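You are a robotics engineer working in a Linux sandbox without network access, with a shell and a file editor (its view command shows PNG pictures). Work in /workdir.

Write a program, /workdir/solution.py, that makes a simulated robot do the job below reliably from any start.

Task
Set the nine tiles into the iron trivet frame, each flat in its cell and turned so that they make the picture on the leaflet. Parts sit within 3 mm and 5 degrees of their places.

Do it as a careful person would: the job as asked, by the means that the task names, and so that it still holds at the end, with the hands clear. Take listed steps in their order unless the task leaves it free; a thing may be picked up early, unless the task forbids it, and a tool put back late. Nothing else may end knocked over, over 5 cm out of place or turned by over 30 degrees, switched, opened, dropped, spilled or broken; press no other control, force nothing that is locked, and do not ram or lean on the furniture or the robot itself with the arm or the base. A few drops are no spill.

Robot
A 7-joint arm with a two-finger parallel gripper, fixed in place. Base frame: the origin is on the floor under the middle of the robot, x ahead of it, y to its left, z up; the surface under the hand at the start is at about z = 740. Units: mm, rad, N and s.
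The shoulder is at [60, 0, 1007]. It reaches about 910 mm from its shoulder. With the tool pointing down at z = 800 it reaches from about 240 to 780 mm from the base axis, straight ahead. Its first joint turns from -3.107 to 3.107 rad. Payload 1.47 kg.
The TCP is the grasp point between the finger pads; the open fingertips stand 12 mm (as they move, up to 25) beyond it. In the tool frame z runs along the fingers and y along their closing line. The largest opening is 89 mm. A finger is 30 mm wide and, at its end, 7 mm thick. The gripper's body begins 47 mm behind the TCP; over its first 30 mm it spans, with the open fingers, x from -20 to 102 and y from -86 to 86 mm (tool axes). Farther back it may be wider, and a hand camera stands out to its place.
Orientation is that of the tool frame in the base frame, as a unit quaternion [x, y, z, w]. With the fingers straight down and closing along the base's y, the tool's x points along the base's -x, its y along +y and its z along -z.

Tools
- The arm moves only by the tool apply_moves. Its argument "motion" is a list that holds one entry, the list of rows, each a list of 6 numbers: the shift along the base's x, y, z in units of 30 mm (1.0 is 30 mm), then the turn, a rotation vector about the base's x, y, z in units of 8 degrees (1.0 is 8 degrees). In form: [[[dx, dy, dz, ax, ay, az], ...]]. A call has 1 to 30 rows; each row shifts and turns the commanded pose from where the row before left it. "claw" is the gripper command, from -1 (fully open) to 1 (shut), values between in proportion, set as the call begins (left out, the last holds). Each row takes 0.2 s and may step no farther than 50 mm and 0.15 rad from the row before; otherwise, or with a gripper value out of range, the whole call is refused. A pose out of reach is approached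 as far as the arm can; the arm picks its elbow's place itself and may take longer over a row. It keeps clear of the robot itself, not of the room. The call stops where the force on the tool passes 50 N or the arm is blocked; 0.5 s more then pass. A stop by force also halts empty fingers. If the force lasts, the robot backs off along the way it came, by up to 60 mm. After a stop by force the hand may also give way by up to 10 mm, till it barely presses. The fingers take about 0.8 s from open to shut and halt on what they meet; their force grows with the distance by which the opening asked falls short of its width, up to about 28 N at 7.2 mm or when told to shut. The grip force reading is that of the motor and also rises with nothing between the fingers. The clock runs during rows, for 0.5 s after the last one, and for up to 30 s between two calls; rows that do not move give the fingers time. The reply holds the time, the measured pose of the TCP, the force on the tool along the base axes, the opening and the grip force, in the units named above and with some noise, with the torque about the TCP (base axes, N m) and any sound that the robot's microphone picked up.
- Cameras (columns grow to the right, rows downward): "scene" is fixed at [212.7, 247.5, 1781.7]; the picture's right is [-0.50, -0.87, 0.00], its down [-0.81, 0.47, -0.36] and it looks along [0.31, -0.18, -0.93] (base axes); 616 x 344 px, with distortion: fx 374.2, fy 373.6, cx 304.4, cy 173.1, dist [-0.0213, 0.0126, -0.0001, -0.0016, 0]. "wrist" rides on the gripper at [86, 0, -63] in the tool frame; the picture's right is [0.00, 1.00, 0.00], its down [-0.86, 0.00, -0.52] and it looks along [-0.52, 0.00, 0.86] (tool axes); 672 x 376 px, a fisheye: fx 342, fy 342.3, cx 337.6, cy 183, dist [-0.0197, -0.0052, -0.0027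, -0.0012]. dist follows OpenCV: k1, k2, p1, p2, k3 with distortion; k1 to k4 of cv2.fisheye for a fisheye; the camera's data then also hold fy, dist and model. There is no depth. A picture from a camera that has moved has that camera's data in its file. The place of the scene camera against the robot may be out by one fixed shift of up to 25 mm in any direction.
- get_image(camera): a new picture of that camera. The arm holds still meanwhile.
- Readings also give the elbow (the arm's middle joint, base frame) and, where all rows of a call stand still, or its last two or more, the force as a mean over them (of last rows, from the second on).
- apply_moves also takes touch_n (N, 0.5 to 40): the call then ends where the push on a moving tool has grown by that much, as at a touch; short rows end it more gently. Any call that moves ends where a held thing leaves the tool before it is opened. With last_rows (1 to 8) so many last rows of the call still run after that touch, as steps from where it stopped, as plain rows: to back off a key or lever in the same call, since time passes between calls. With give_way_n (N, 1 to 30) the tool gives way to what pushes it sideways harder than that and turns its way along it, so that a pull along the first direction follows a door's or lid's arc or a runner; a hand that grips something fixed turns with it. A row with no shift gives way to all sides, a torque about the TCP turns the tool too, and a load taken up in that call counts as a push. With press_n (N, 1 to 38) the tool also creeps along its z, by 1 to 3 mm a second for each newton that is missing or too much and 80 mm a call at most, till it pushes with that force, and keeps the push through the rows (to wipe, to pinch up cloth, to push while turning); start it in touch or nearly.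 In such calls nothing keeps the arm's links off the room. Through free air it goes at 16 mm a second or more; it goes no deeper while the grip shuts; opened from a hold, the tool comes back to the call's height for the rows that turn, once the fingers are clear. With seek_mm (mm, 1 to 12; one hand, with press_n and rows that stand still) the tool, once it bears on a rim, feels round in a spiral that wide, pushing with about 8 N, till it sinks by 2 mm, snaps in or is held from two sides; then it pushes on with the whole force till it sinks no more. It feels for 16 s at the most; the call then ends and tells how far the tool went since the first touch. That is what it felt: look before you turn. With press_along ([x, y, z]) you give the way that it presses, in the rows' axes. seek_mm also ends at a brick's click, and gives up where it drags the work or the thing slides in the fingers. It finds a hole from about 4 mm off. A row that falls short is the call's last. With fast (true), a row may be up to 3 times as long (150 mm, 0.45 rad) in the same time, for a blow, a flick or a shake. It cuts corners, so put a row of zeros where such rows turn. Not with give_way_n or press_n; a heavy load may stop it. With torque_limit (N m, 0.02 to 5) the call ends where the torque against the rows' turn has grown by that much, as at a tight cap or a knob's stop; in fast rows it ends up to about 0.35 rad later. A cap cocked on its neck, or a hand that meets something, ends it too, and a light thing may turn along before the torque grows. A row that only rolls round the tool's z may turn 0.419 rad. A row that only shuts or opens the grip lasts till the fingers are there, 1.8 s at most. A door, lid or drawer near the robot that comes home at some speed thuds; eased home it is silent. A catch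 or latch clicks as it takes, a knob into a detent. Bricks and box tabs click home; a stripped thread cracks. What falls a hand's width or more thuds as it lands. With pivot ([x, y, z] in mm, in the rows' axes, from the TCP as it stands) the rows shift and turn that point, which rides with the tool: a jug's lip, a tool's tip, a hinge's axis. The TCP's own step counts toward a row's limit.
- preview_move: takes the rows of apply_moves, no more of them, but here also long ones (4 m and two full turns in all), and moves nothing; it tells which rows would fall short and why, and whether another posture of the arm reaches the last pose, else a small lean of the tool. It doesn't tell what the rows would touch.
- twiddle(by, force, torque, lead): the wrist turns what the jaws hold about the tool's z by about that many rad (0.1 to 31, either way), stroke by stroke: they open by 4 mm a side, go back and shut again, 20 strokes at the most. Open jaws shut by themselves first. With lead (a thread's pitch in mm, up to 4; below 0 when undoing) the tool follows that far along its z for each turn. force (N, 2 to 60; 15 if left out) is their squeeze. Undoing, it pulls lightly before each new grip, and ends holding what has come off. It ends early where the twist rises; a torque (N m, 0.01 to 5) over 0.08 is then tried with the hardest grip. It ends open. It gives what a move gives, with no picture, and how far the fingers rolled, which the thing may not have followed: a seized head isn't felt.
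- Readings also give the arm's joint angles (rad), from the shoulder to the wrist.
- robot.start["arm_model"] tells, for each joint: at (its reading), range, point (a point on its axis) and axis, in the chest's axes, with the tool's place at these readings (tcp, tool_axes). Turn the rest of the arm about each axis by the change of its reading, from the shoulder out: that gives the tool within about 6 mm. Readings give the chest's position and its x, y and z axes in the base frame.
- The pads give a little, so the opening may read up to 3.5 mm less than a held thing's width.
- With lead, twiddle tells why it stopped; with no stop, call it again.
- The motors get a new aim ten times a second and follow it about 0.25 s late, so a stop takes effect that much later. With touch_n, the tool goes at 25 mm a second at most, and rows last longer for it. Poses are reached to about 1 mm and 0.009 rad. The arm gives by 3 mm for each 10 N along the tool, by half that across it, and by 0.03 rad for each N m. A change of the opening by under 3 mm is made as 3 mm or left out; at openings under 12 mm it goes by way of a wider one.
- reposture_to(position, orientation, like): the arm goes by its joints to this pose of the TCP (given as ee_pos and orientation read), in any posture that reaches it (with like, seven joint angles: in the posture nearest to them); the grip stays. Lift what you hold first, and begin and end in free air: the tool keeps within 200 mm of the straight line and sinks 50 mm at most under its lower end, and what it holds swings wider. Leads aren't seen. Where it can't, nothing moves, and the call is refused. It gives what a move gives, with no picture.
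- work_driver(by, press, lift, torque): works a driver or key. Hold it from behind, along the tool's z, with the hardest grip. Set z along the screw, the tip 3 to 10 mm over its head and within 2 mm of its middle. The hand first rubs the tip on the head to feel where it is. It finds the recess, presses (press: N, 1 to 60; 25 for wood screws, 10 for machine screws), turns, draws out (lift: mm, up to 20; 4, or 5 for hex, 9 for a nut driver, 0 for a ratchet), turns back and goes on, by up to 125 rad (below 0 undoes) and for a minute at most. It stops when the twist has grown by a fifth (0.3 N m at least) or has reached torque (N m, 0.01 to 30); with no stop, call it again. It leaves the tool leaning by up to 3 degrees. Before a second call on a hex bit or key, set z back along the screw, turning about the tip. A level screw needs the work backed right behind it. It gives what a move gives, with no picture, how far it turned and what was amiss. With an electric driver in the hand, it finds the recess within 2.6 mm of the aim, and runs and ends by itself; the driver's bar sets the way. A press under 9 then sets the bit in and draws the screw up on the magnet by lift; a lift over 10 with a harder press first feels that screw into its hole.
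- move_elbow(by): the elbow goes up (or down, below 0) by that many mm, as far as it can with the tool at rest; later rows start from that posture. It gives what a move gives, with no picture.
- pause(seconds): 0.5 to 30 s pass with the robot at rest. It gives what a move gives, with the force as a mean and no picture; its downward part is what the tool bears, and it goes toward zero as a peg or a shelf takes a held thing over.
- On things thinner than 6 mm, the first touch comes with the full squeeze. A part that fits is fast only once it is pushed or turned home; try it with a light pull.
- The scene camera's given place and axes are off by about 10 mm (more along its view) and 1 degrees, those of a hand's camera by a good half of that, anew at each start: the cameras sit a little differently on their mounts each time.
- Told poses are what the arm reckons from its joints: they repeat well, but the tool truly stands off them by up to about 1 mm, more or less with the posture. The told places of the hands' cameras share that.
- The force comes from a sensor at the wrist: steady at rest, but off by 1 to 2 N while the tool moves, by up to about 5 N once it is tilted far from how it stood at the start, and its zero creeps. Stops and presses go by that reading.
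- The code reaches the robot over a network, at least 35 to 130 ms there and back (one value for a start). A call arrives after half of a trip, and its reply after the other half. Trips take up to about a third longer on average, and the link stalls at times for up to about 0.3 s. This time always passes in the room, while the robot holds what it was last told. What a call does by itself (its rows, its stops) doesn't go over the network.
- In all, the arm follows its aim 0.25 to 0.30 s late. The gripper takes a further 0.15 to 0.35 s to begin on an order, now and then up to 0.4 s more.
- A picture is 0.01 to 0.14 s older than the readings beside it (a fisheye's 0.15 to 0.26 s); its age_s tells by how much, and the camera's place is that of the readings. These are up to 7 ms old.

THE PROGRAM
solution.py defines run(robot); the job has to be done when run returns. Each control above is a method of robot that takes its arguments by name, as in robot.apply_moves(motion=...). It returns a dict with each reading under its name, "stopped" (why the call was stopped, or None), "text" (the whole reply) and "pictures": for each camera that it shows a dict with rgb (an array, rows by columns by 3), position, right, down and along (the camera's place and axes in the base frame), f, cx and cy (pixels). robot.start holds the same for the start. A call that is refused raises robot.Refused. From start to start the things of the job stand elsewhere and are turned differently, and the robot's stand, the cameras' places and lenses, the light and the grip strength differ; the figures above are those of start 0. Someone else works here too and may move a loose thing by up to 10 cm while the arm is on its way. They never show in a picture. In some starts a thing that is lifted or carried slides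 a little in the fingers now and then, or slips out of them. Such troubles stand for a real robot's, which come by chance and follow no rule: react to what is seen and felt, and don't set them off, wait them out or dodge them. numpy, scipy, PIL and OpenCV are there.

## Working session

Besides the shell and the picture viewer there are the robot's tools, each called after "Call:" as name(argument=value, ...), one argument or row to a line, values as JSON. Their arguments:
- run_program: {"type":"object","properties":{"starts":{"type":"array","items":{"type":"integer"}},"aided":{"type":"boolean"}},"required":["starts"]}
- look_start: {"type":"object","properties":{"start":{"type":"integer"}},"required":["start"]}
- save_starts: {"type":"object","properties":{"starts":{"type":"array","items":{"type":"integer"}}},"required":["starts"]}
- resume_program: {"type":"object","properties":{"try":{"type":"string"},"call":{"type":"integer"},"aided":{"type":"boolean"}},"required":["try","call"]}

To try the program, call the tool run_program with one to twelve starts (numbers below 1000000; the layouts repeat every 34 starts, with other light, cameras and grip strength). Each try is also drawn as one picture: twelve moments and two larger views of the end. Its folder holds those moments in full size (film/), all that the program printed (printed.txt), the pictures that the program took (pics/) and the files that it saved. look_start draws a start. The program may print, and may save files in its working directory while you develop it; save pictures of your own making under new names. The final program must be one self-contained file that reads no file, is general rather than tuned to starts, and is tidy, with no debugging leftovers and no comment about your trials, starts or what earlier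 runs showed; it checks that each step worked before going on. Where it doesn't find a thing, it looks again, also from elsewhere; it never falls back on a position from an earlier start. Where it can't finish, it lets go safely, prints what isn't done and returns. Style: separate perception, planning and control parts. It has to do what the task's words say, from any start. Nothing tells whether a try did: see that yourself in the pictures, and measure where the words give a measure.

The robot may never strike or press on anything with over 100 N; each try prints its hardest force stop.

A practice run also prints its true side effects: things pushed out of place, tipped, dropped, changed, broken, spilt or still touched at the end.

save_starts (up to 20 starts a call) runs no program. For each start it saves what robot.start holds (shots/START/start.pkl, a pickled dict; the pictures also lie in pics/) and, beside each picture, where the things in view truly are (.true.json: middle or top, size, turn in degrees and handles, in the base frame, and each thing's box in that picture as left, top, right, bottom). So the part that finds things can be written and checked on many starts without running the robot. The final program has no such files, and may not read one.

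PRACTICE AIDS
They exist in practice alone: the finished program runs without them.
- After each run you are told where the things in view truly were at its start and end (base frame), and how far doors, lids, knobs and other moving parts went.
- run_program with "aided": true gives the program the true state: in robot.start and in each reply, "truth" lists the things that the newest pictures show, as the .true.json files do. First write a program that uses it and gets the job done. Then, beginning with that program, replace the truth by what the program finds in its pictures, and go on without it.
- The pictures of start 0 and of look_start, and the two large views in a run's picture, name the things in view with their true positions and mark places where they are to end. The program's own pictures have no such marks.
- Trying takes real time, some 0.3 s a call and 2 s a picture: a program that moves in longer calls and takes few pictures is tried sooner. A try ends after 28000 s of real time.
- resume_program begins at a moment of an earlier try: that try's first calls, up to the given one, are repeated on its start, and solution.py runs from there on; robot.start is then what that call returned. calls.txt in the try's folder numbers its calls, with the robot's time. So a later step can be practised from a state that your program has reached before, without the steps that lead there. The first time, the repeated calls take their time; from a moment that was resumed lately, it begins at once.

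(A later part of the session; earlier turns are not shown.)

View /workdir/dev/scene0.png

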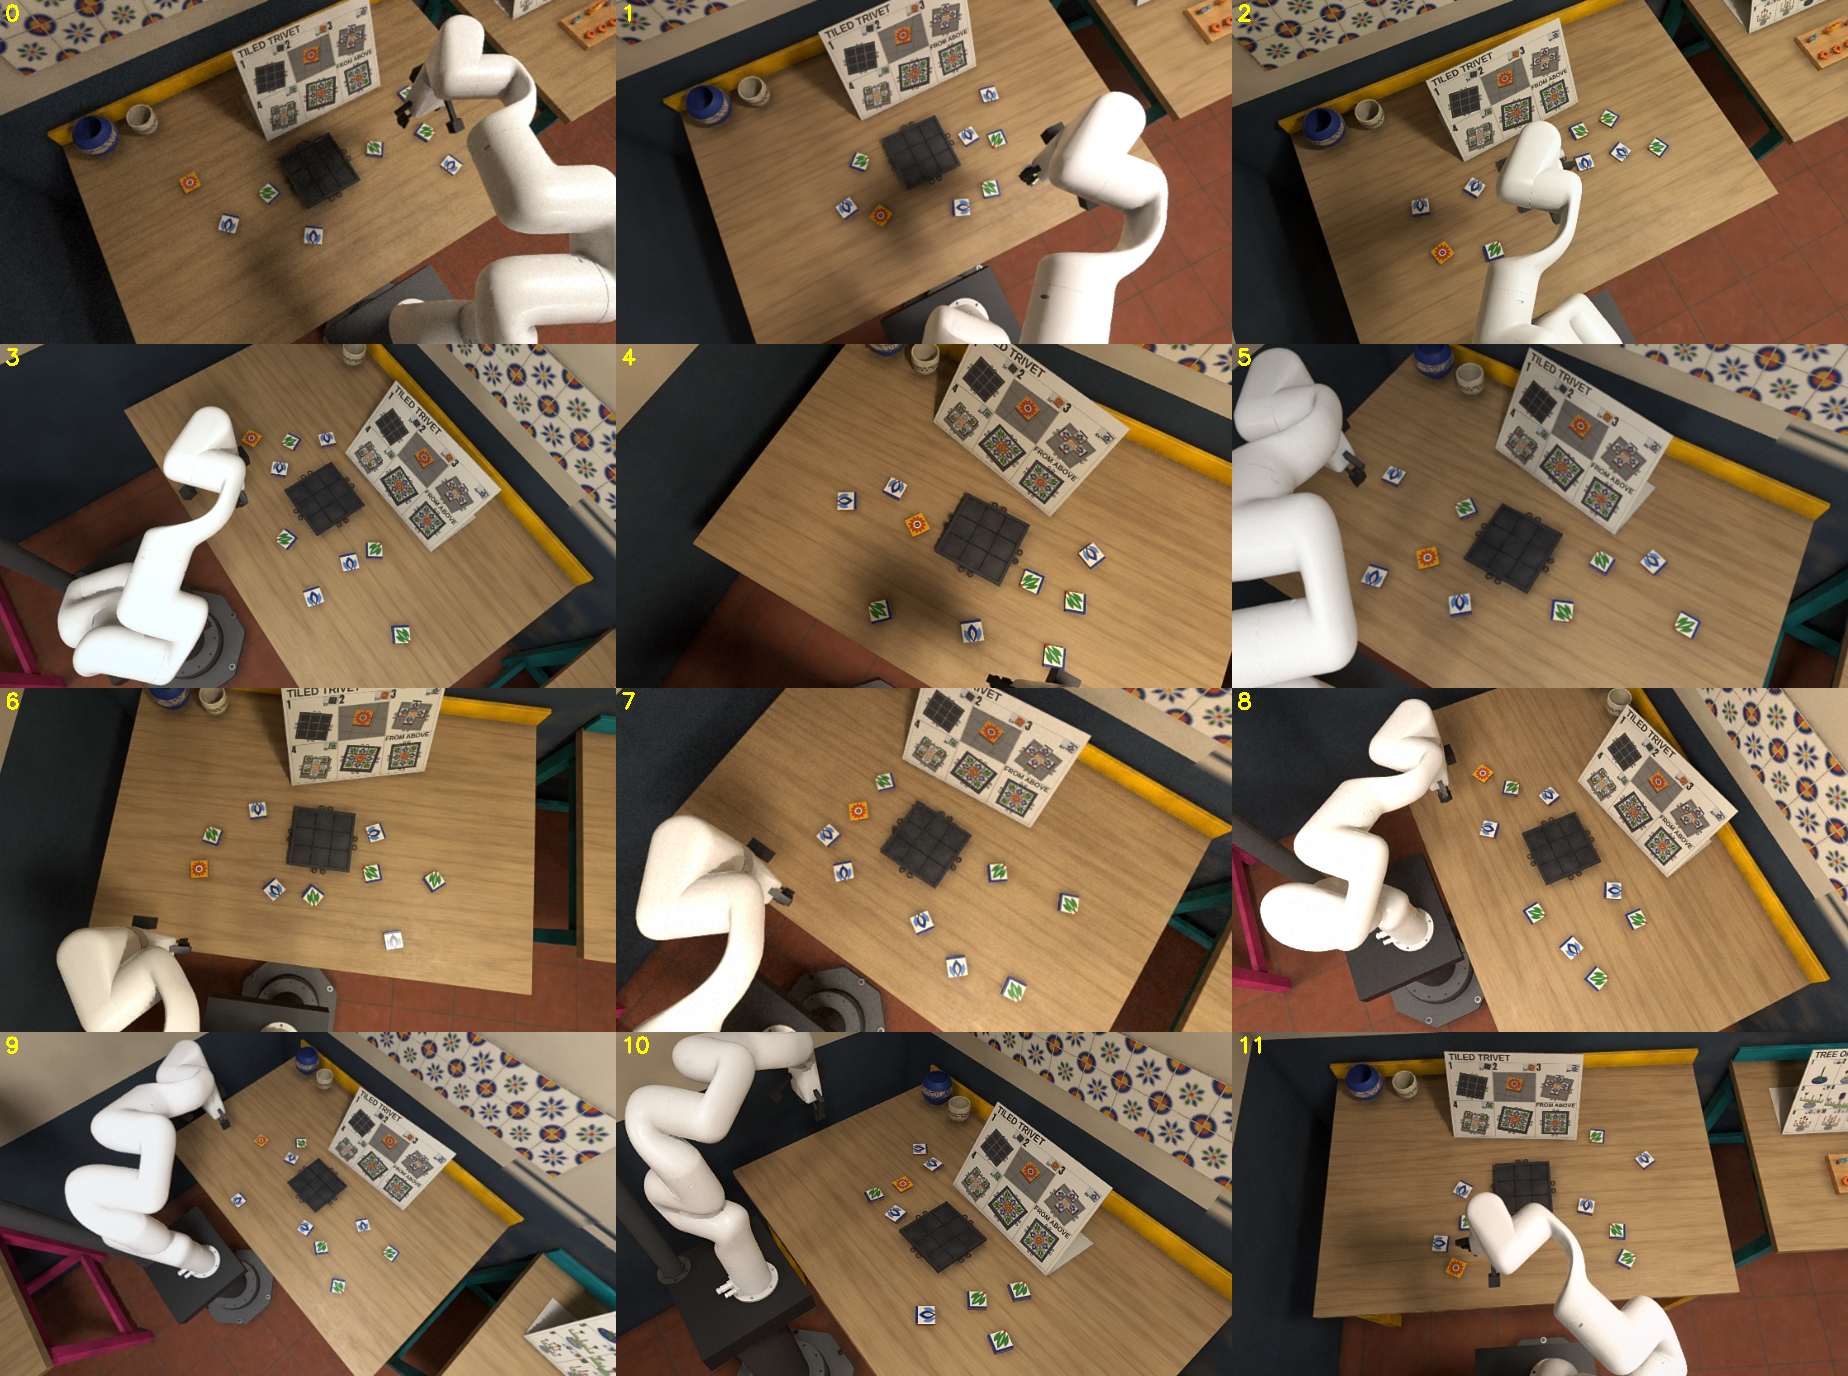

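View /workdir/dev/wrist0.png

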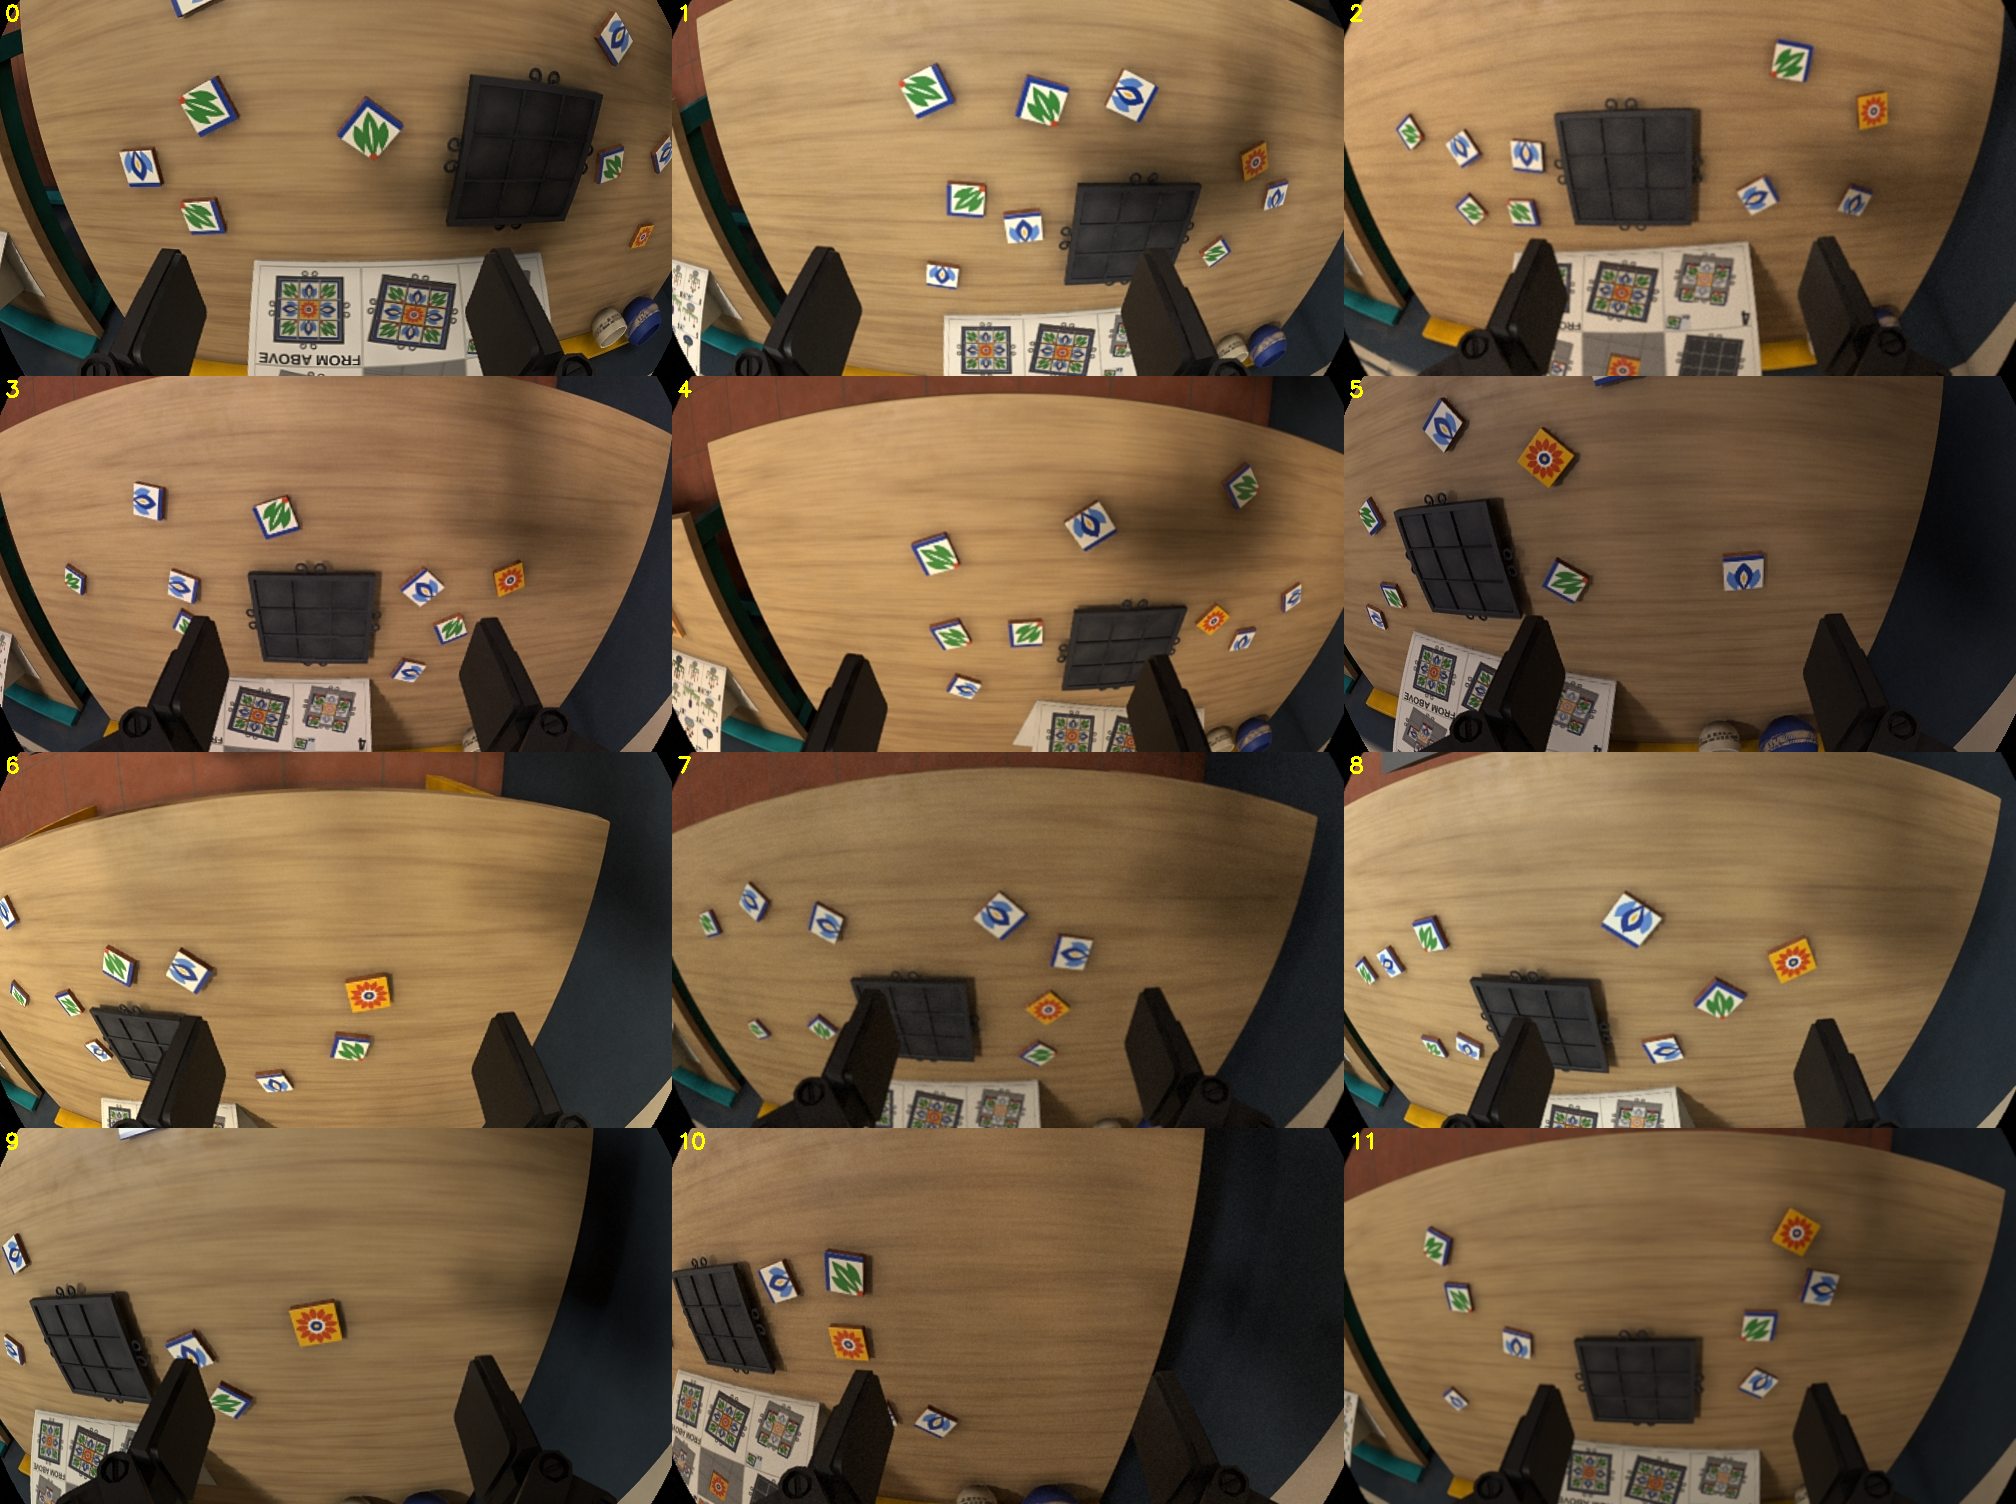

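View /workdir/dev/scene1.png

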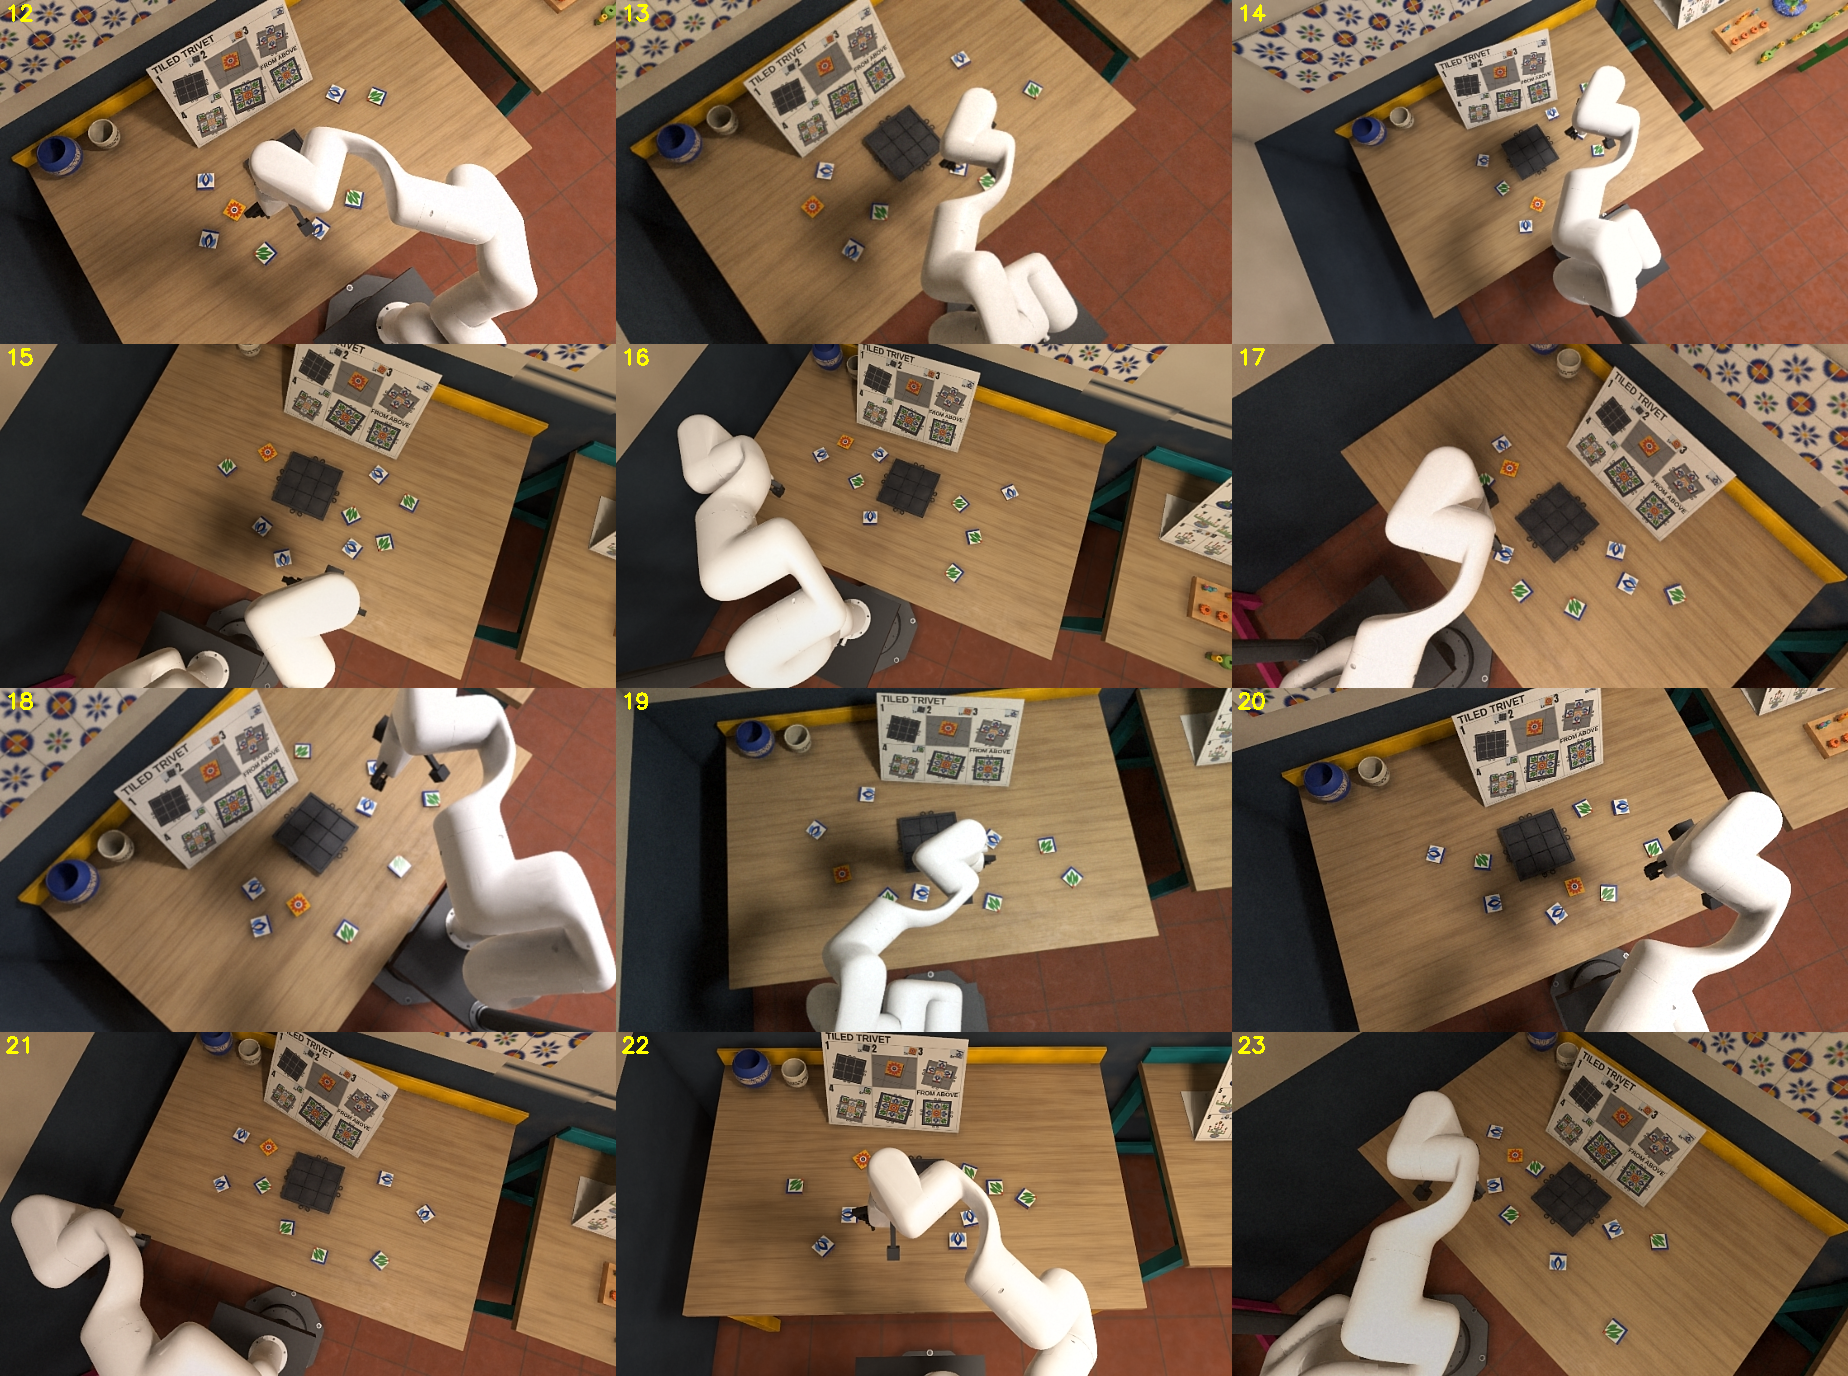

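View /workdir/dev/scene2.png

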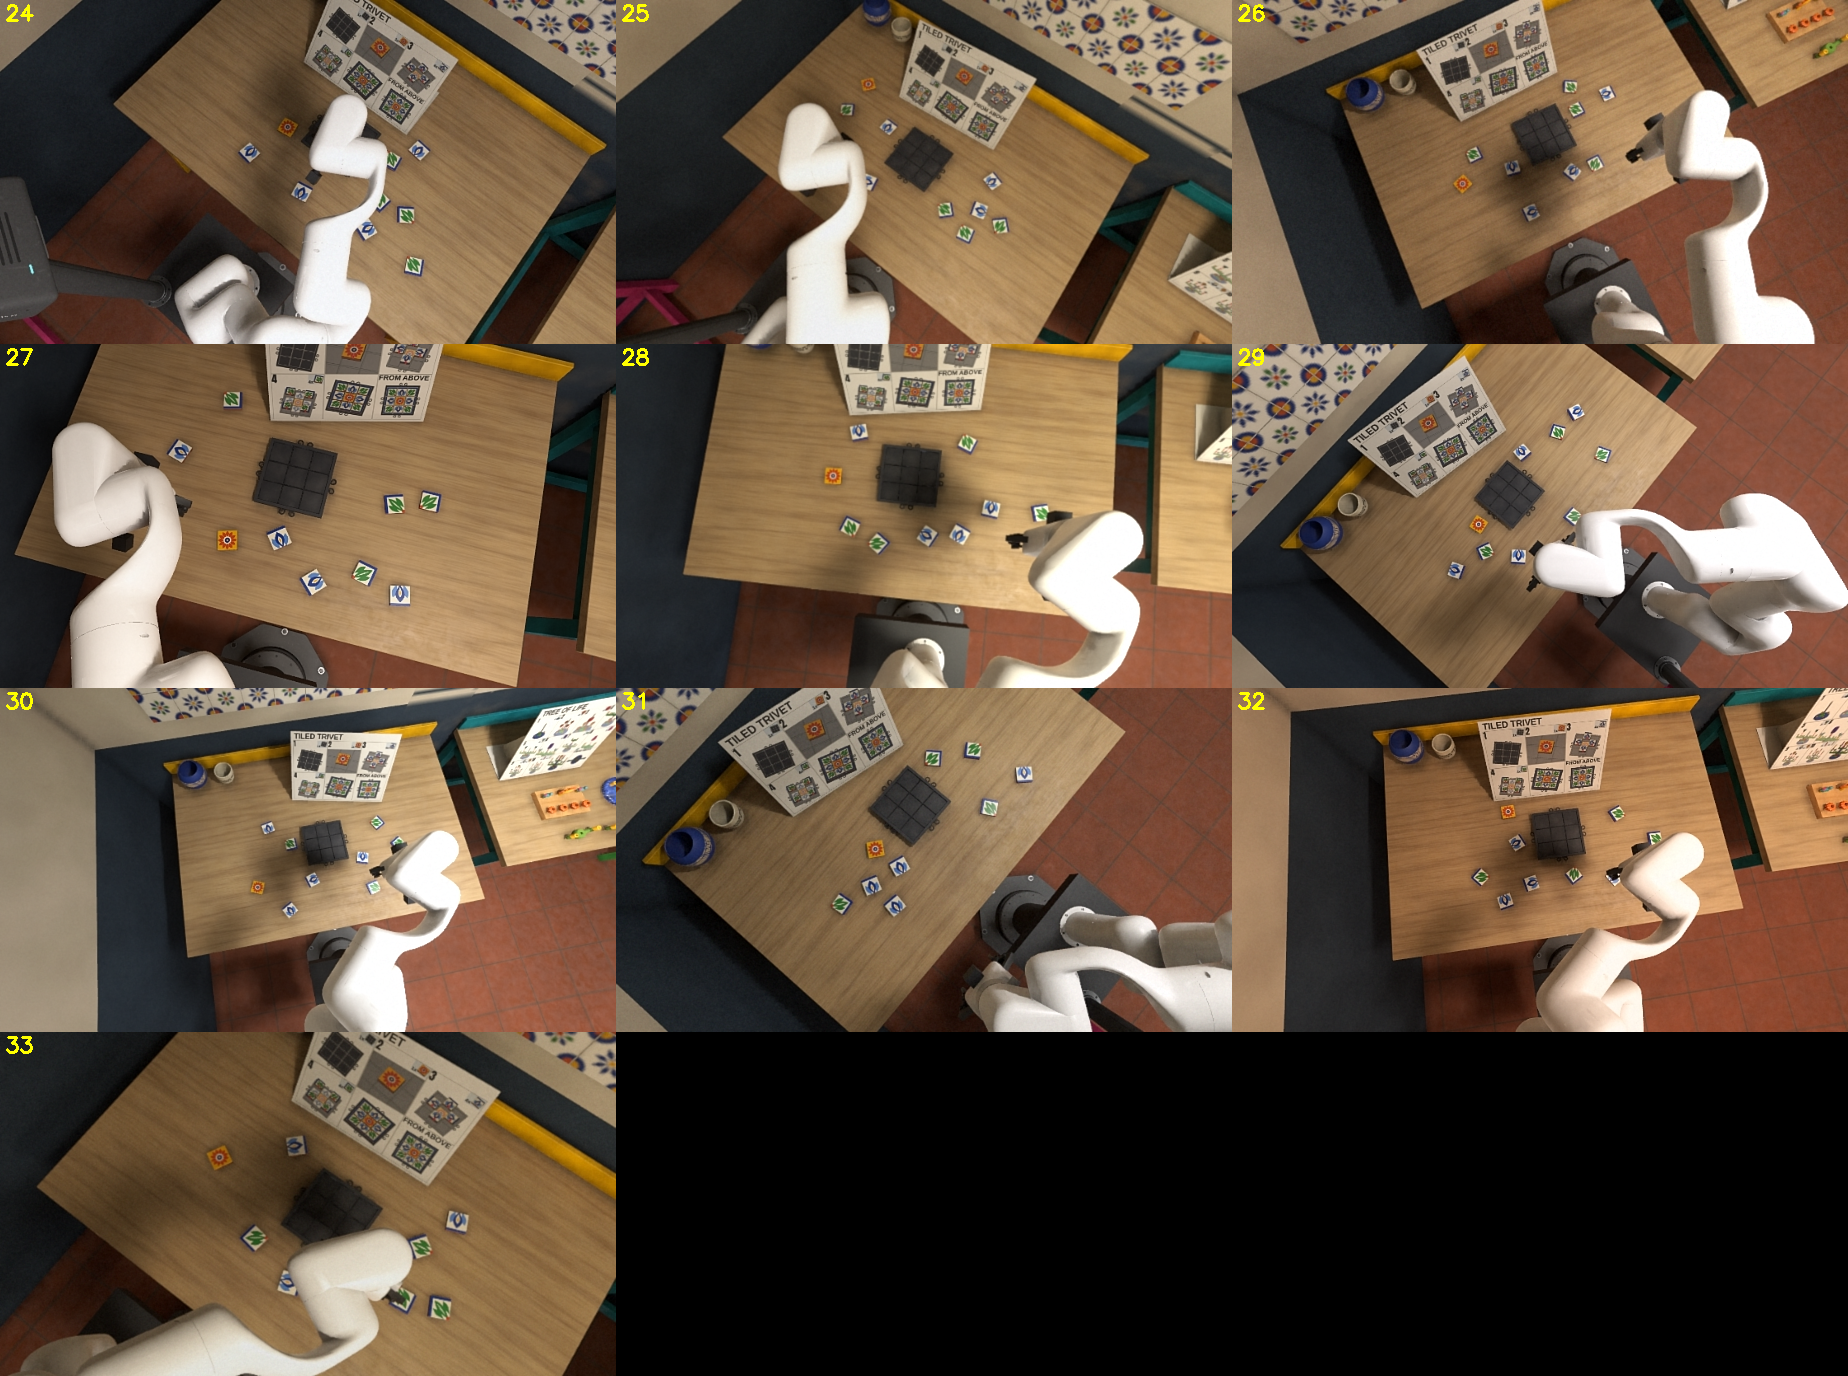

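```bash
cd /workdir; cat > dev/stat.py <<'E'
import pickle,json,numpy as np
for s in range(34):
    T={}
    for c in ['scene','wrist']:
        for x in json.load(open(f'shots/{s}/pics/000_{c}.true.json'))['things']:
            T[(x['name'],tuple(x['centre']))]=x
    t=list(T.values())
    P=np.array([x['centre'][:2] for x in t if 'tile' in x['name']])
    D=np.linalg.norm(P[:,None]-P[None],axis=2)+np.eye(len(P))*1e4
    F=[x for x in t if 'iron' in x['name']]
    r=np.linalg.norm(P,axis=1)
    print(s,len(P),'x',P[:,0].min(),P[:,0].max(),'y',P[:,1].min(),P[:,1].max(),'r',r.min().round(),r.max().round(),'gap',D.min().round(), 'fr',np.abs(P-F[0]['centre'][:2]).max(1).min() if F else None,[(x['name'][:4],x['centre'][:2],x['yaw']) for x in t if 'tile' not in x['name']])
E
python3 dev/stat.py
```

```text
0 9 x 372.0 711.0 y -461.0 350.0 r 408.0 792.0 gap 100.0 fr 160.0 [('iron', [555.0, 0.0], -90.0), ('leaf', [813.0, -125.0], -90.0)]
1 9 x 346.0 640.0 y -383.0 175.0 r 374.0 746.0 gap 89.0 fr 157.0 [('iron', [555.0, -100.0], -90.0)]
2 9 x 400.0 635.0 y -487.0 260.0 r 417.0 745.0 gap 108.0 fr 151.0 [('iron', [555.0, -100.0], -90.0)]
3 9 x 453.0 786.0 y -462.0 311.0 r 486.0 804.0 gap 84.0 fr 165.0 [('iron', [655.0, 0.0], -90.0)]
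4 9 x 420.0 803.0 y -278.0 360.0 r 441.0 845.0 gap 115.0 fr None []
5 9 x 322.0 694.0 y -451.0 397.0 r 366.0 765.0 gap 129.0 fr 167.0 [('iron', [555.0, 0.0], -90.0)]
6 9 x 386.0 720.0 y -396.0 303.0 r 482.0 737.0 gap 107.0 fr None []
7 9 x 481.0 792.0 y -405.0 238.0 r 534.0 883.0 gap 108.0 fr None []
8 9 x 381.0 660.0 y -340.0 390.0 r 412.0 701.0 gap 106.0 fr 156.0 [('iron', [555.0, 50.0], -90.0)]
9 9 x 314.0 693.0 y -455.0 287.0 r 335.0 775.0 gap 94.0 fr None []
10 9 x 362.0 735.0 y -535.0 139.0 r 494.0 759.0 gap 90.0 fr None []
11 9 x 403.0 838.0 y -366.0 317.0 r 479.0 865.0 gap 92.0 fr 184.0 [('iron', [655.0, 50.0], -90.0)]
12 9 x 404.0 720.0 y -367.0 301.0 r 405.0 768.0 gap 110.0 fr 158.0 [('iron', [605.0, 0.0], -90.0)]
13 9 x 398.0 770.0 y -486.0 285.0 r 432.0 858.0 gap 99.0 fr 165.0 [('iron', [655.0, -50.0], -90.0)]
14 9 x 297.0 680.0 y -270.0 290.0 r 353.0 732.0 gap 101.0 fr 173.0 [('iron', [555.0, 100.0], -90.0), ('leaf', [838.0, 56.0], -101.0)]
15 9 x 458.0 833.0 y -377.0 223.0 r 463.0 871.0 gap 105.0 fr None []
16 9 x 325.0 682.0 y -352.0 367.0 r 405.0 767.0 gap 107.0 fr None []
17 9 x 442.0 767.0 y -382.0 319.0 r 451.0 857.0 gap 90.0 fr 180.0 [('iron', [655.0, 0.0], -90.0)]
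18 9 x 305.0 756.0 y -258.0 354.0 r 306.0 769.0 gap 106.0 fr 162.0 [('iron', [555.0, 50.0], -90.0)]
19 9 x 392.0 795.0 y -471.0 308.0 r 447.0 807.0 gap 101.0 fr 156.0 [('iron', [605.0, -50.0], -90.0)]
20 9 x 386.0 691.0 y -238.0 399.0 r 389.0 798.0 gap 100.0 fr 163.0 [('iron', [605.0, 100.0], -90.0)]
21 9 x 419.0 756.0 y -359.0 361.0 r 423.0 822.0 gap 112.0 fr None []
22 9 x 471.0 752.0 y -286.0 418.0 r 487.0 783.0 gap 81.0 fr 162.0 [('iron', [655.0, 50.0], -90.0)]
23 9 x 501.0 789.0 y -455.0 258.0 r 531.0 878.0 gap 85.0 fr 156.0 [('iron', [705.0, -100.0], -90.0)]
24 9 x 384.0 733.0 y -362.0 242.0 r 395.0 751.0 gap 88.0 fr 155.0 [('iron', [605.0, 50.0], -90.0)]
25 9 x 477.0 787.0 y -319.0 402.0 r 497.0 884.0 gap 89.0 fr 171.0 [('iron', [655.0, 50.0], -90.0)]
26 9 x 467.0 837.0 y -342.0 297.0 r 482.0 867.0 gap 93.0 fr 155.0 [('iron', [705.0, -50.0], -90.0)]
27 9 x 402.0 829.0 y -307.0 373.0 r 406.0 874.0 gap 96.0 fr 165.0 [('iron', [655.0, 50.0], -90.0)]
28 9 x 388.0 729.0 y -316.0 337.0 r 424.0 777.0 gap 99.0 fr None []
29 9 x 478.0 774.0 y -351.0 382.0 r 479.0 801.0 gap 100.0 fr 151.0 [('iron', [705.0, 50.0], -90.0)]
30 9 x 394.0 772.0 y -278.0 372.0 r 439.0 824.0 gap 132.0 fr 148.0 [('iron', [655.0, 50.0], -90.0)]
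31 9 x 495.0 750.0 y -263.0 422.0 r 523.0 788.0 gap 91.0 fr None []
32 9 x 430.0 770.0 y -318.0 360.0 r 483.0 803.0 gap 114.0 fr 158.0 [('iron', [655.0, 50.0], -90.0)]
33 9 x 389.0 779.0 y -433.0 221.0 r 431.0 858.0 gap 89.0 fr 155.0 [('iron', [605.0, -100.0], -90.0)]
```

```bash
cd /workdir; cat > dev/stat2.py <<'E'
import pickle,json,numpy as np
for s in range(34):
    d=pickle.load(open(f'shots/{s}/start.pkl','rb'))
    w=d['pictures']['wrist']; sc=d['pictures']['scene']
    print(s,d['chest position'],d['chest axes'][0],d['arm_model']['point'][0],d['joint angles'],d['orientation'],np.round(w['position']-np.array(d['ee_pos']),1),np.round(w['along'],3),w['f'],w['cx'],w['cy'],sc['f'])
E
python3 dev/stat2.py
python3 - <<'E'
import cv2
im=cv2.imread('/workdir/shots/0/pics/000_wrist.png')
cv2.imwrite('/workdir/dev/a.png',cv2.resize(im[240:376,240:560],None,fx=5,fy=5,interpolation=cv2.INTER_CUBIC))
E
```

```text
0 [0.1, 0.0, 1006.9] [1.0, -0.0002, 0.0] [60.0, 0.0, 0.0] [-0.447, -0.012, -0.042, 1.918, 0.0, 1.234, 2.653] [0.0, 1.0, 0.0, 0.001] [-85.5   1.1  62.9] [ 0.518 -0.    -0.855] 342.0 337.6 183.0 374.2
1 [0.0, -0.0, 1007.1] [1.0, 0.0, 0.0] [60.0, 0.0, 0.0] [-0.836, -0.312, 0.009, 2.089, 0.002, 1.365, 2.314] [0.0, 1.0, 0.0, 0.0] [-86.5  -0.8  62.9] [ 0.517  0.    -0.856] 342.0 337.6 183.0 338.5
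2 [0.1, 0.0, 1006.9] [1.0, -0.0002, 0.0] [60.0, 0.0, 0.0] [-1.368, -0.792, 0.831, 2.037, 0.559, 1.684, 2.501] [0.001, 1.0, 0.0, 0.0] [-87.    1.4  62.9] [ 0.517 -0.001 -0.856] 342.0 337.6 183.0 459.0
3 [0.0, -0.0, 1007.2] [1.0, 0.0, 0.0] [60.0, 0.0, 0.0] [1.328, -0.829, -0.763, 2.128, -0.536, 1.667, -2.443] [0.0, 1.0, 0.0, 0.0] [-86.5  -1.7  62.7] [ 0.516  0.001 -0.856] 342.0 337.6 183.0 459.0
4 [-0.0, 0.2, 1007.0] [1.0, 0.0, 0.0] [60.0, 0.0, 0.0] [-0.674, -0.319, 0.154, 2.079, 0.049, 1.377, 2.604] [0.0, 1.0, -0.001, 0.0] [-86.2  -1.1  62.7] [ 0.52  -0.002 -0.854] 342.0 337.6 183.0 405.4
5 [-0.0, 0.2, 1007.0] [1.0, -0.0002, 0.0] [60.0, 0.0, 0.0] [0.684, 0.03, 0.038, 1.827, 0.0, 1.285, -2.417] [0.0, 1.0, 0.0, 0.0] [-85.    0.8  62.7] [ 0.517  0.    -0.856] 342.0 337.6 183.0 459.0
6 [0.0, 0.0, 1007.0] [1.0, -0.0002, 0.0] [60.0, 0.0, 0.0] [0.77, -0.325, 0.024, 2.253, 0.01, 1.215, -2.351] [0.002, 1.0, 0.001, -0.001] [-87.2   1.3  63. ] [ 0.515 -0.001 -0.857] 342.0 337.6 183.0 348.6
7 [-0.1, 0.0, 1006.9] [1.0, -0.0002, 0.0] [60.0, 0.0, 0.0] [1.288, -0.496, -0.672, 2.129, -0.305, 1.419, -2.416] [0.001, 1.0, 0.0, 0.001] [-85.7  -1.2  62.7] [ 0.516 -0.    -0.856] 342.0 337.6 183.0 391.4
8 [-0.1, 0.0, 1006.9] [1.0, -0.0002, 0.0] [60.0, 0.0, 0.0] [0.812, -0.471, 0.014, 2.351, 0.007, 1.26, -2.32] [0.001, 1.0, 0.0, 0.0] [-86.5  -1.2  62.9] [ 0.517 -0.001 -0.856] 342.0 337.6 183.0 454.7
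9 [-0.1, 0.0, 1007.1] [1.0, -0.0002, 0.0] [60.0, 0.0, 0.0] [0.611, 0.04, 0.08, 1.92, -0.003, 1.183, -2.449] [0.001, 1.0, 0.0, 0.0] [-86.1  -0.5  62.3] [ 0.516 -0.002 -0.856] 342.0 337.6 183.0 262.7
10 [-0.2, -0.1, 1007.0] [1.0, -0.0002, 0.0] [60.0, 0.0, 0.0] [0.593, -0.117, 0.002, 2.058, 0.0, 1.203, -2.548] [-0.001, 1.0, 0.0, 0.0] [-85.4   0.3  62.6] [ 0.518  0.001 -0.856] 342.0 337.6 183.0 453.2
11 [-0.1, 0.0, 1007.0] [1.0, -0.0002, 0.0] [60.0, 0.0, 0.0] [1.213, -0.621, -0.592, 2.142, -0.33, 1.538, -2.417] [0.0, 1.0, 0.0, 0.0] [-86.5   0.7  62.1] [ 0.518  0.    -0.855] 342.0 337.6 183.0 457.1
12 [0.0, 0.1, 1007.1] [1.0, -0.0002, 0.0] [60.0, 0.0, 0.0] [1.607, -0.639, -1.002, 1.925, -0.531, 1.593, -2.445] [0.0, 1.0, -0.001, 0.001] [-85.6   1.4  62.5] [ 0.52  -0.002 -0.854] 342.0 337.6 183.0 459.0
13 [-0.0, 0.1, 1007.1] [1.0, -0.0002, 0.0] [60.0, 0.0, 0.0] [-1.756, -0.883, 1.141, 2.155, 0.782, 1.487, 2.25] [0.0, 1.0, 0.0, 0.0] [-86.8  -1.4  62.7] [ 0.516 -0.    -0.856] 342.0 337.6 183.0 459.0
14 [-0.2, -0.1, 1006.9] [1.0, -0.0002, 0.0] [60.0, 0.0, 0.0] [-1.674, -0.859, 1.086, 2.075, 0.731, 1.567, 2.351] [-0.002, 1.0, 0.001, -0.002] [-85.    0.2  63.1] [ 0.516  0.002 -0.857] 342.0 337.6 183.0 257.2
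15 [-0.1, -0.1, 1007.0] [1.0, -0.0002, 0.0] [60.0, 0.0, 0.0] [-0.742, -0.271, 0.168, 2.018, 0.044, 1.395, 2.555] [0.0, 1.0, 0.0, -0.001] [-84.8  -0.7  63. ] [ 0.515 -0.    -0.857] 342.0 337.6 183.0 328.5
16 [-0.1, -0.1, 1007.1] [1.0, -0.0002, 0.0] [60.0, 0.0, 0.0] [0.895, -0.204, 0.012, 2.131, 0.003, 1.213, -2.234] [0.0, 1.0, 0.001, 0.0] [-87.4  -0.3  63. ] [ 0.518  0.002 -0.855] 342.0 337.6 183.0 304.2
17 [0.1, -0.2, 1007.2] [1.0, -0.0002, 0.0] [60.0, 0.0, 0.0] [1.428, -0.71, -0.932, 1.976, -0.553, 1.63, -2.546] [0.001, 1.0, 0.0, 0.0] [-85.5  -0.3  62.9] [ 0.517 -0.002 -0.856] 342.0 337.6 183.0 370.7
18 [-0.1, 0.1, 1007.1] [1.0, -0.0002, 0.0] [60.0, 0.0, 0.0] [-1.656, -0.775, 1.049, 2.012, 0.653, 1.58, 2.386] [0.0, 1.0, 0.0, 0.001] [-86.7   1.3  62.7] [ 0.519 -0.001 -0.855] 342.0 337.6 183.0 365.0
19 [-0.1, 0.1, 1007.0] [1.0, -0.0002, 0.0] [60.0, 0.0, 0.0] [-1.777, -0.88, 1.138, 2.15, 0.777, 1.492, 2.232] [0.0, 1.0, 0.0, 0.0] [-87.3  -0.6  62.9] [ 0.518 -0.002 -0.856] 342.0 337.6 183.0 459.0
20 [-0.0, -0.2, 1007.3] [1.0, -0.0002, 0.0] [60.0, 0.0, 0.0] [-1.607, -0.897, 0.806, 2.157, 0.602, 1.677, 2.183] [0.0, 1.0, 0.0, 0.0] [-84.5   0.4  62.6] [ 0.516  0.001 -0.857] 342.0 337.6 183.0 334.5
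21 [0.0, 0.0, 1007.2] [1.0, -0.0002, 0.0] [60.0, 0.0, 0.0] [1.051, -0.01, 0.003, 1.74, 0.003, 1.412, -2.087] [0.0, 1.0, 0.001, -0.001] [-86.    1.6  62.8] [ 0.517  0.004 -0.856] 342.0 337.6 183.0 318.6
22 [-0.0, -0.0, 1007.1] [1.0, -0.0002, 0.0] [60.0, 0.0, 0.0] [1.529, -0.686, -0.881, 2.012, -0.511, 1.602, -2.384] [0.001, 1.0, 0.002, 0.001] [-84.6   0.   62.3] [ 0.518  0.003 -0.855] 342.0 337.6 183.0 459.0
23 [0.0, 0.0, 1007.0] [1.0, -0.0002, 0.0] [60.0, 0.0, 0.0] [1.58, -0.784, -1.094, 2.114, -0.679, 1.48, -2.428] [0.002, 1.0, 0.001, 0.0] [-85.8  -1.2  62.5] [ 0.517 -0.001 -0.856] 342.0 337.6 183.0 339.8
24 [-0.0, -0.1, 1007.2] [1.0, -0.0002, 0.0] [60.0, 0.0, 0.0] [1.358, -0.798, -0.99, 2.049, -0.641, 1.599, -2.623] [-0.001, 1.0, 0.001, 0.0] [-85.3  -1.6  62.6] [ 0.517  0.001 -0.856] 342.0 337.6 183.0 459.0
25 [0.2, -0.0, 1007.2] [1.0, -0.0002, 0.0] [60.0, 0.0, 0.0] [1.59, -0.665, -0.958, 2.115, -0.532, 1.466, -2.33] [0.001, 1.0, 0.0, 0.0] [-85.2   1.3  62.6] [ 0.517 -0.002 -0.856] 342.0 337.6 183.0 302.8
26 [0.0, 0.1, 1007.0] [1.0, -0.0002, 0.0] [60.0, 0.0, 0.0] [-0.504, -0.031, 0.0, 1.789, 0.0, 1.382, 2.639] [0.001, 1.0, 0.0, 0.0] [-84.8   0.   62.6] [ 0.518 -0.001 -0.855] 342.0 337.6 183.0 291.3
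27 [-0.1, -0.0, 1007.1] [1.0, -0.0002, 0.0] [60.0, 0.0, 0.0] [0.513, 0.017, 0.079, 1.876, -0.002, 1.248, -2.55] [0.0, 1.0, 0.0, 0.0] [-85.2   1.1  62.8] [ 0.518 -0.001 -0.856] 342.0 337.6 183.0 399.1
28 [-0.1, -0.1, 1006.9] [1.0, 0.0, 0.0] [60.0, 0.0, 0.0] [-0.674, -0.239, 0.148, 2.04, 0.037, 1.339, 2.604] [0.0, 1.0, 0.0, 0.0] [-85.8   1.2  62.9] [ 0.516  0.001 -0.857] 342.0 337.6 183.0 323.2
29 [0.2, 0.3, 1007.0] [1.0, -0.0002, 0.0] [60.0, 0.0, 0.0] [1.649, -0.559, -1.038, 2.033, -0.476, 1.431, -2.384] [0.0, 1.0, 0.001, 0.0] [-85.7  -1.   63. ] [ 0.516  0.002 -0.856] 342.0 337.6 183.0 288.9
30 [0.0, 0.0, 1007.0] [1.0, -0.0002, 0.0] [60.0, 0.0, 0.0] [-1.696, -0.775, 1.056, 2.028, 0.653, 1.567, 2.34] [-0.001, 1.0, 0.0, -0.002] [-84.6  -0.8  63.3] [ 0.514  0.002 -0.858] 342.0 337.6 183.0 235.2
31 [-0.2, 0.1, 1007.1] [1.0, -0.0002, 0.0] [60.0, 0.0, 0.0] [0.93, -0.38, 0.0, 2.313, 0.0, 1.21, -2.211] [0.001, 1.0, 0.001, 0.0] [-85.8   1.1  62.7] [ 0.518  0.001 -0.856] 342.0 337.6 183.0 324.1
32 [-0.0, 0.0, 1007.0] [1.0, -0.0002, 0.0] [60.0, 0.0, 0.0] [-1.735, -0.829, 1.119, 2.133, 0.728, 1.484, 2.276] [0.0, 1.0, 0.0, 0.0] [-85.5  -1.4  62.9] [ 0.517 -0.001 -0.856] 342.0 337.6 183.0 268.6
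33 [0.1, 0.1, 1007.1] [1.0, -0.0002, 0.0] [60.0, 0.0, 0.0] [-0.443, 0.014, -0.024, 1.929, 0.0, 1.199, 2.674] [0.0, 1.0, 0.0, 0.0] [-86.9   0.7  62.7] [ 0.517  0.    -0.856] 342.0 337.6 183.0 441.0
```

View /workdir/dev/a.png

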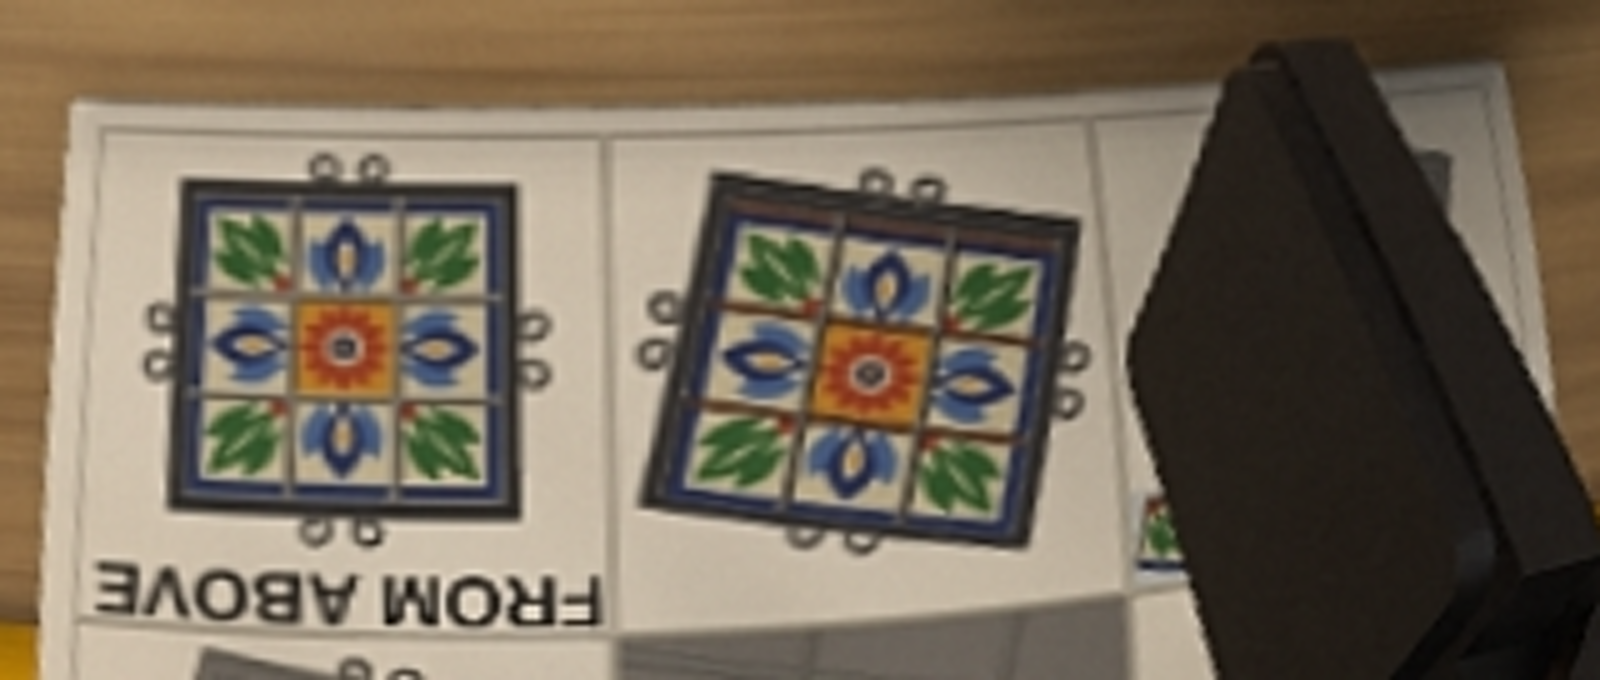

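```bash
cd /workdir; cat > dev/explib.py <<'E'
import numpy as np, pickle, time
from scipy.spatial.transform import Rotation as Rot
def Rtool(psi, lean=0.0):
    """psi: direction of tool x (camera side) in base; lean about tool y"""
    R=np.array([[np.cos(psi),np.sin(psi),0],[np.sin(psi),-np.cos(psi),0],[0,0,-1.]])
    return R@Rot.from_rotvec([0,lean,0]).as_matrix()
class A:
    def __init__(s,robot):
        s.r=robot; s.last=robot.start; s.log=[]
    def pose(s):
        return np.array(s.last['ee_pos'],float),Rot.from_quat(s.last['orientation']).as_matrix()
    def go(s,p,R,step=45,astep=.14,**kw):
        p0,R0=s.pose(); dp=np.array(p,float)-p0; rv=Rot.from_matrix(R@R0.T).as_rotvec()
        n=max(1,int(np.ceil(max(np.linalg.norm(dp)/step,np.linalg.norm(rv)/astep))))
        row=list(dp/n/30)+list(np.degrees(rv)/n/8)
        t=time.time()
        s.last=s.r.apply_moves(motion=[[row]*n],**kw)
        p1,R1=s.pose()
        print('go',np.round(p,1),'err',np.round(p1-p,2),np.round(Rot.from_matrix(R1@R.T).as_rotvec(),4),'q',s.last['joint angles'],s.last['stopped'],'F',s.last['ft_force'],'t',s.last['t'],list(s.last.get('pictures',{})))
        return s.last
    def pic(s,cam='wrist'):
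        r=s.r.get_image(camera=cam); s.log.append(r); 
        return r
    def save(s):
        pickle.dump([{k:(v if k!='pictures' else {c:dict(p) for c,p in v.items()}) for k,v in r.items()} for r in s.log],open('log.pkl','wb'))
E
cat dev/explib.py > solution.py; cat >> solution.py <<'E'
def run(robot):
    a=A(robot); d=np.radians
    r=a.go([450,-200,950],Rtool(d(150)))
    print(r['text']); print(list(r))
    r=a.pic(); print(r['text']); print(list(r))
    a.go([520,-120,900],Rtool(d(120)));a.pic()
    a.go([555,-20,860],Rtool(d(90)));a.pic()
    a.go([555,-20,810],Rtool(d(90)));a.pic()
    a.go([555,0,785],Rtool(d(90)));a.pic()
    a.go([555,-50,800],Rtool(d(90),d(25)));a.pic()
    a.go([555,60,800],Rtool(d(90),d(-20)));a.pic()
    a.go([529,-215,830],Rtool(d(90)));a.pic()
    a.go([529,-215,790],Rtool(d(90)));a.pic()
    a.go([372,-390,830],Rtool(d(90)));a.pic()
    a.go([372,-390,790],Rtool(d(90)));a.pic()
    a.go([500,0,900],Rtool(d(90)));a.pic()
    a.go([680,320,830],Rtool(d(45)));a.pic()
    a.go([680,320,790],Rtool(d(45)));a.pic()
    a.go([550,100,950],Rtool(d(90)));a.pic();a.pic('scene')
    a.go([550,-100,950],Rtool(d(150),d(-25)));a.pic()
    print(robot.preview_move(motion=[[[12,0,-5,0,0,0]]]))
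    a.save()
E
```

```text
(no output)
```

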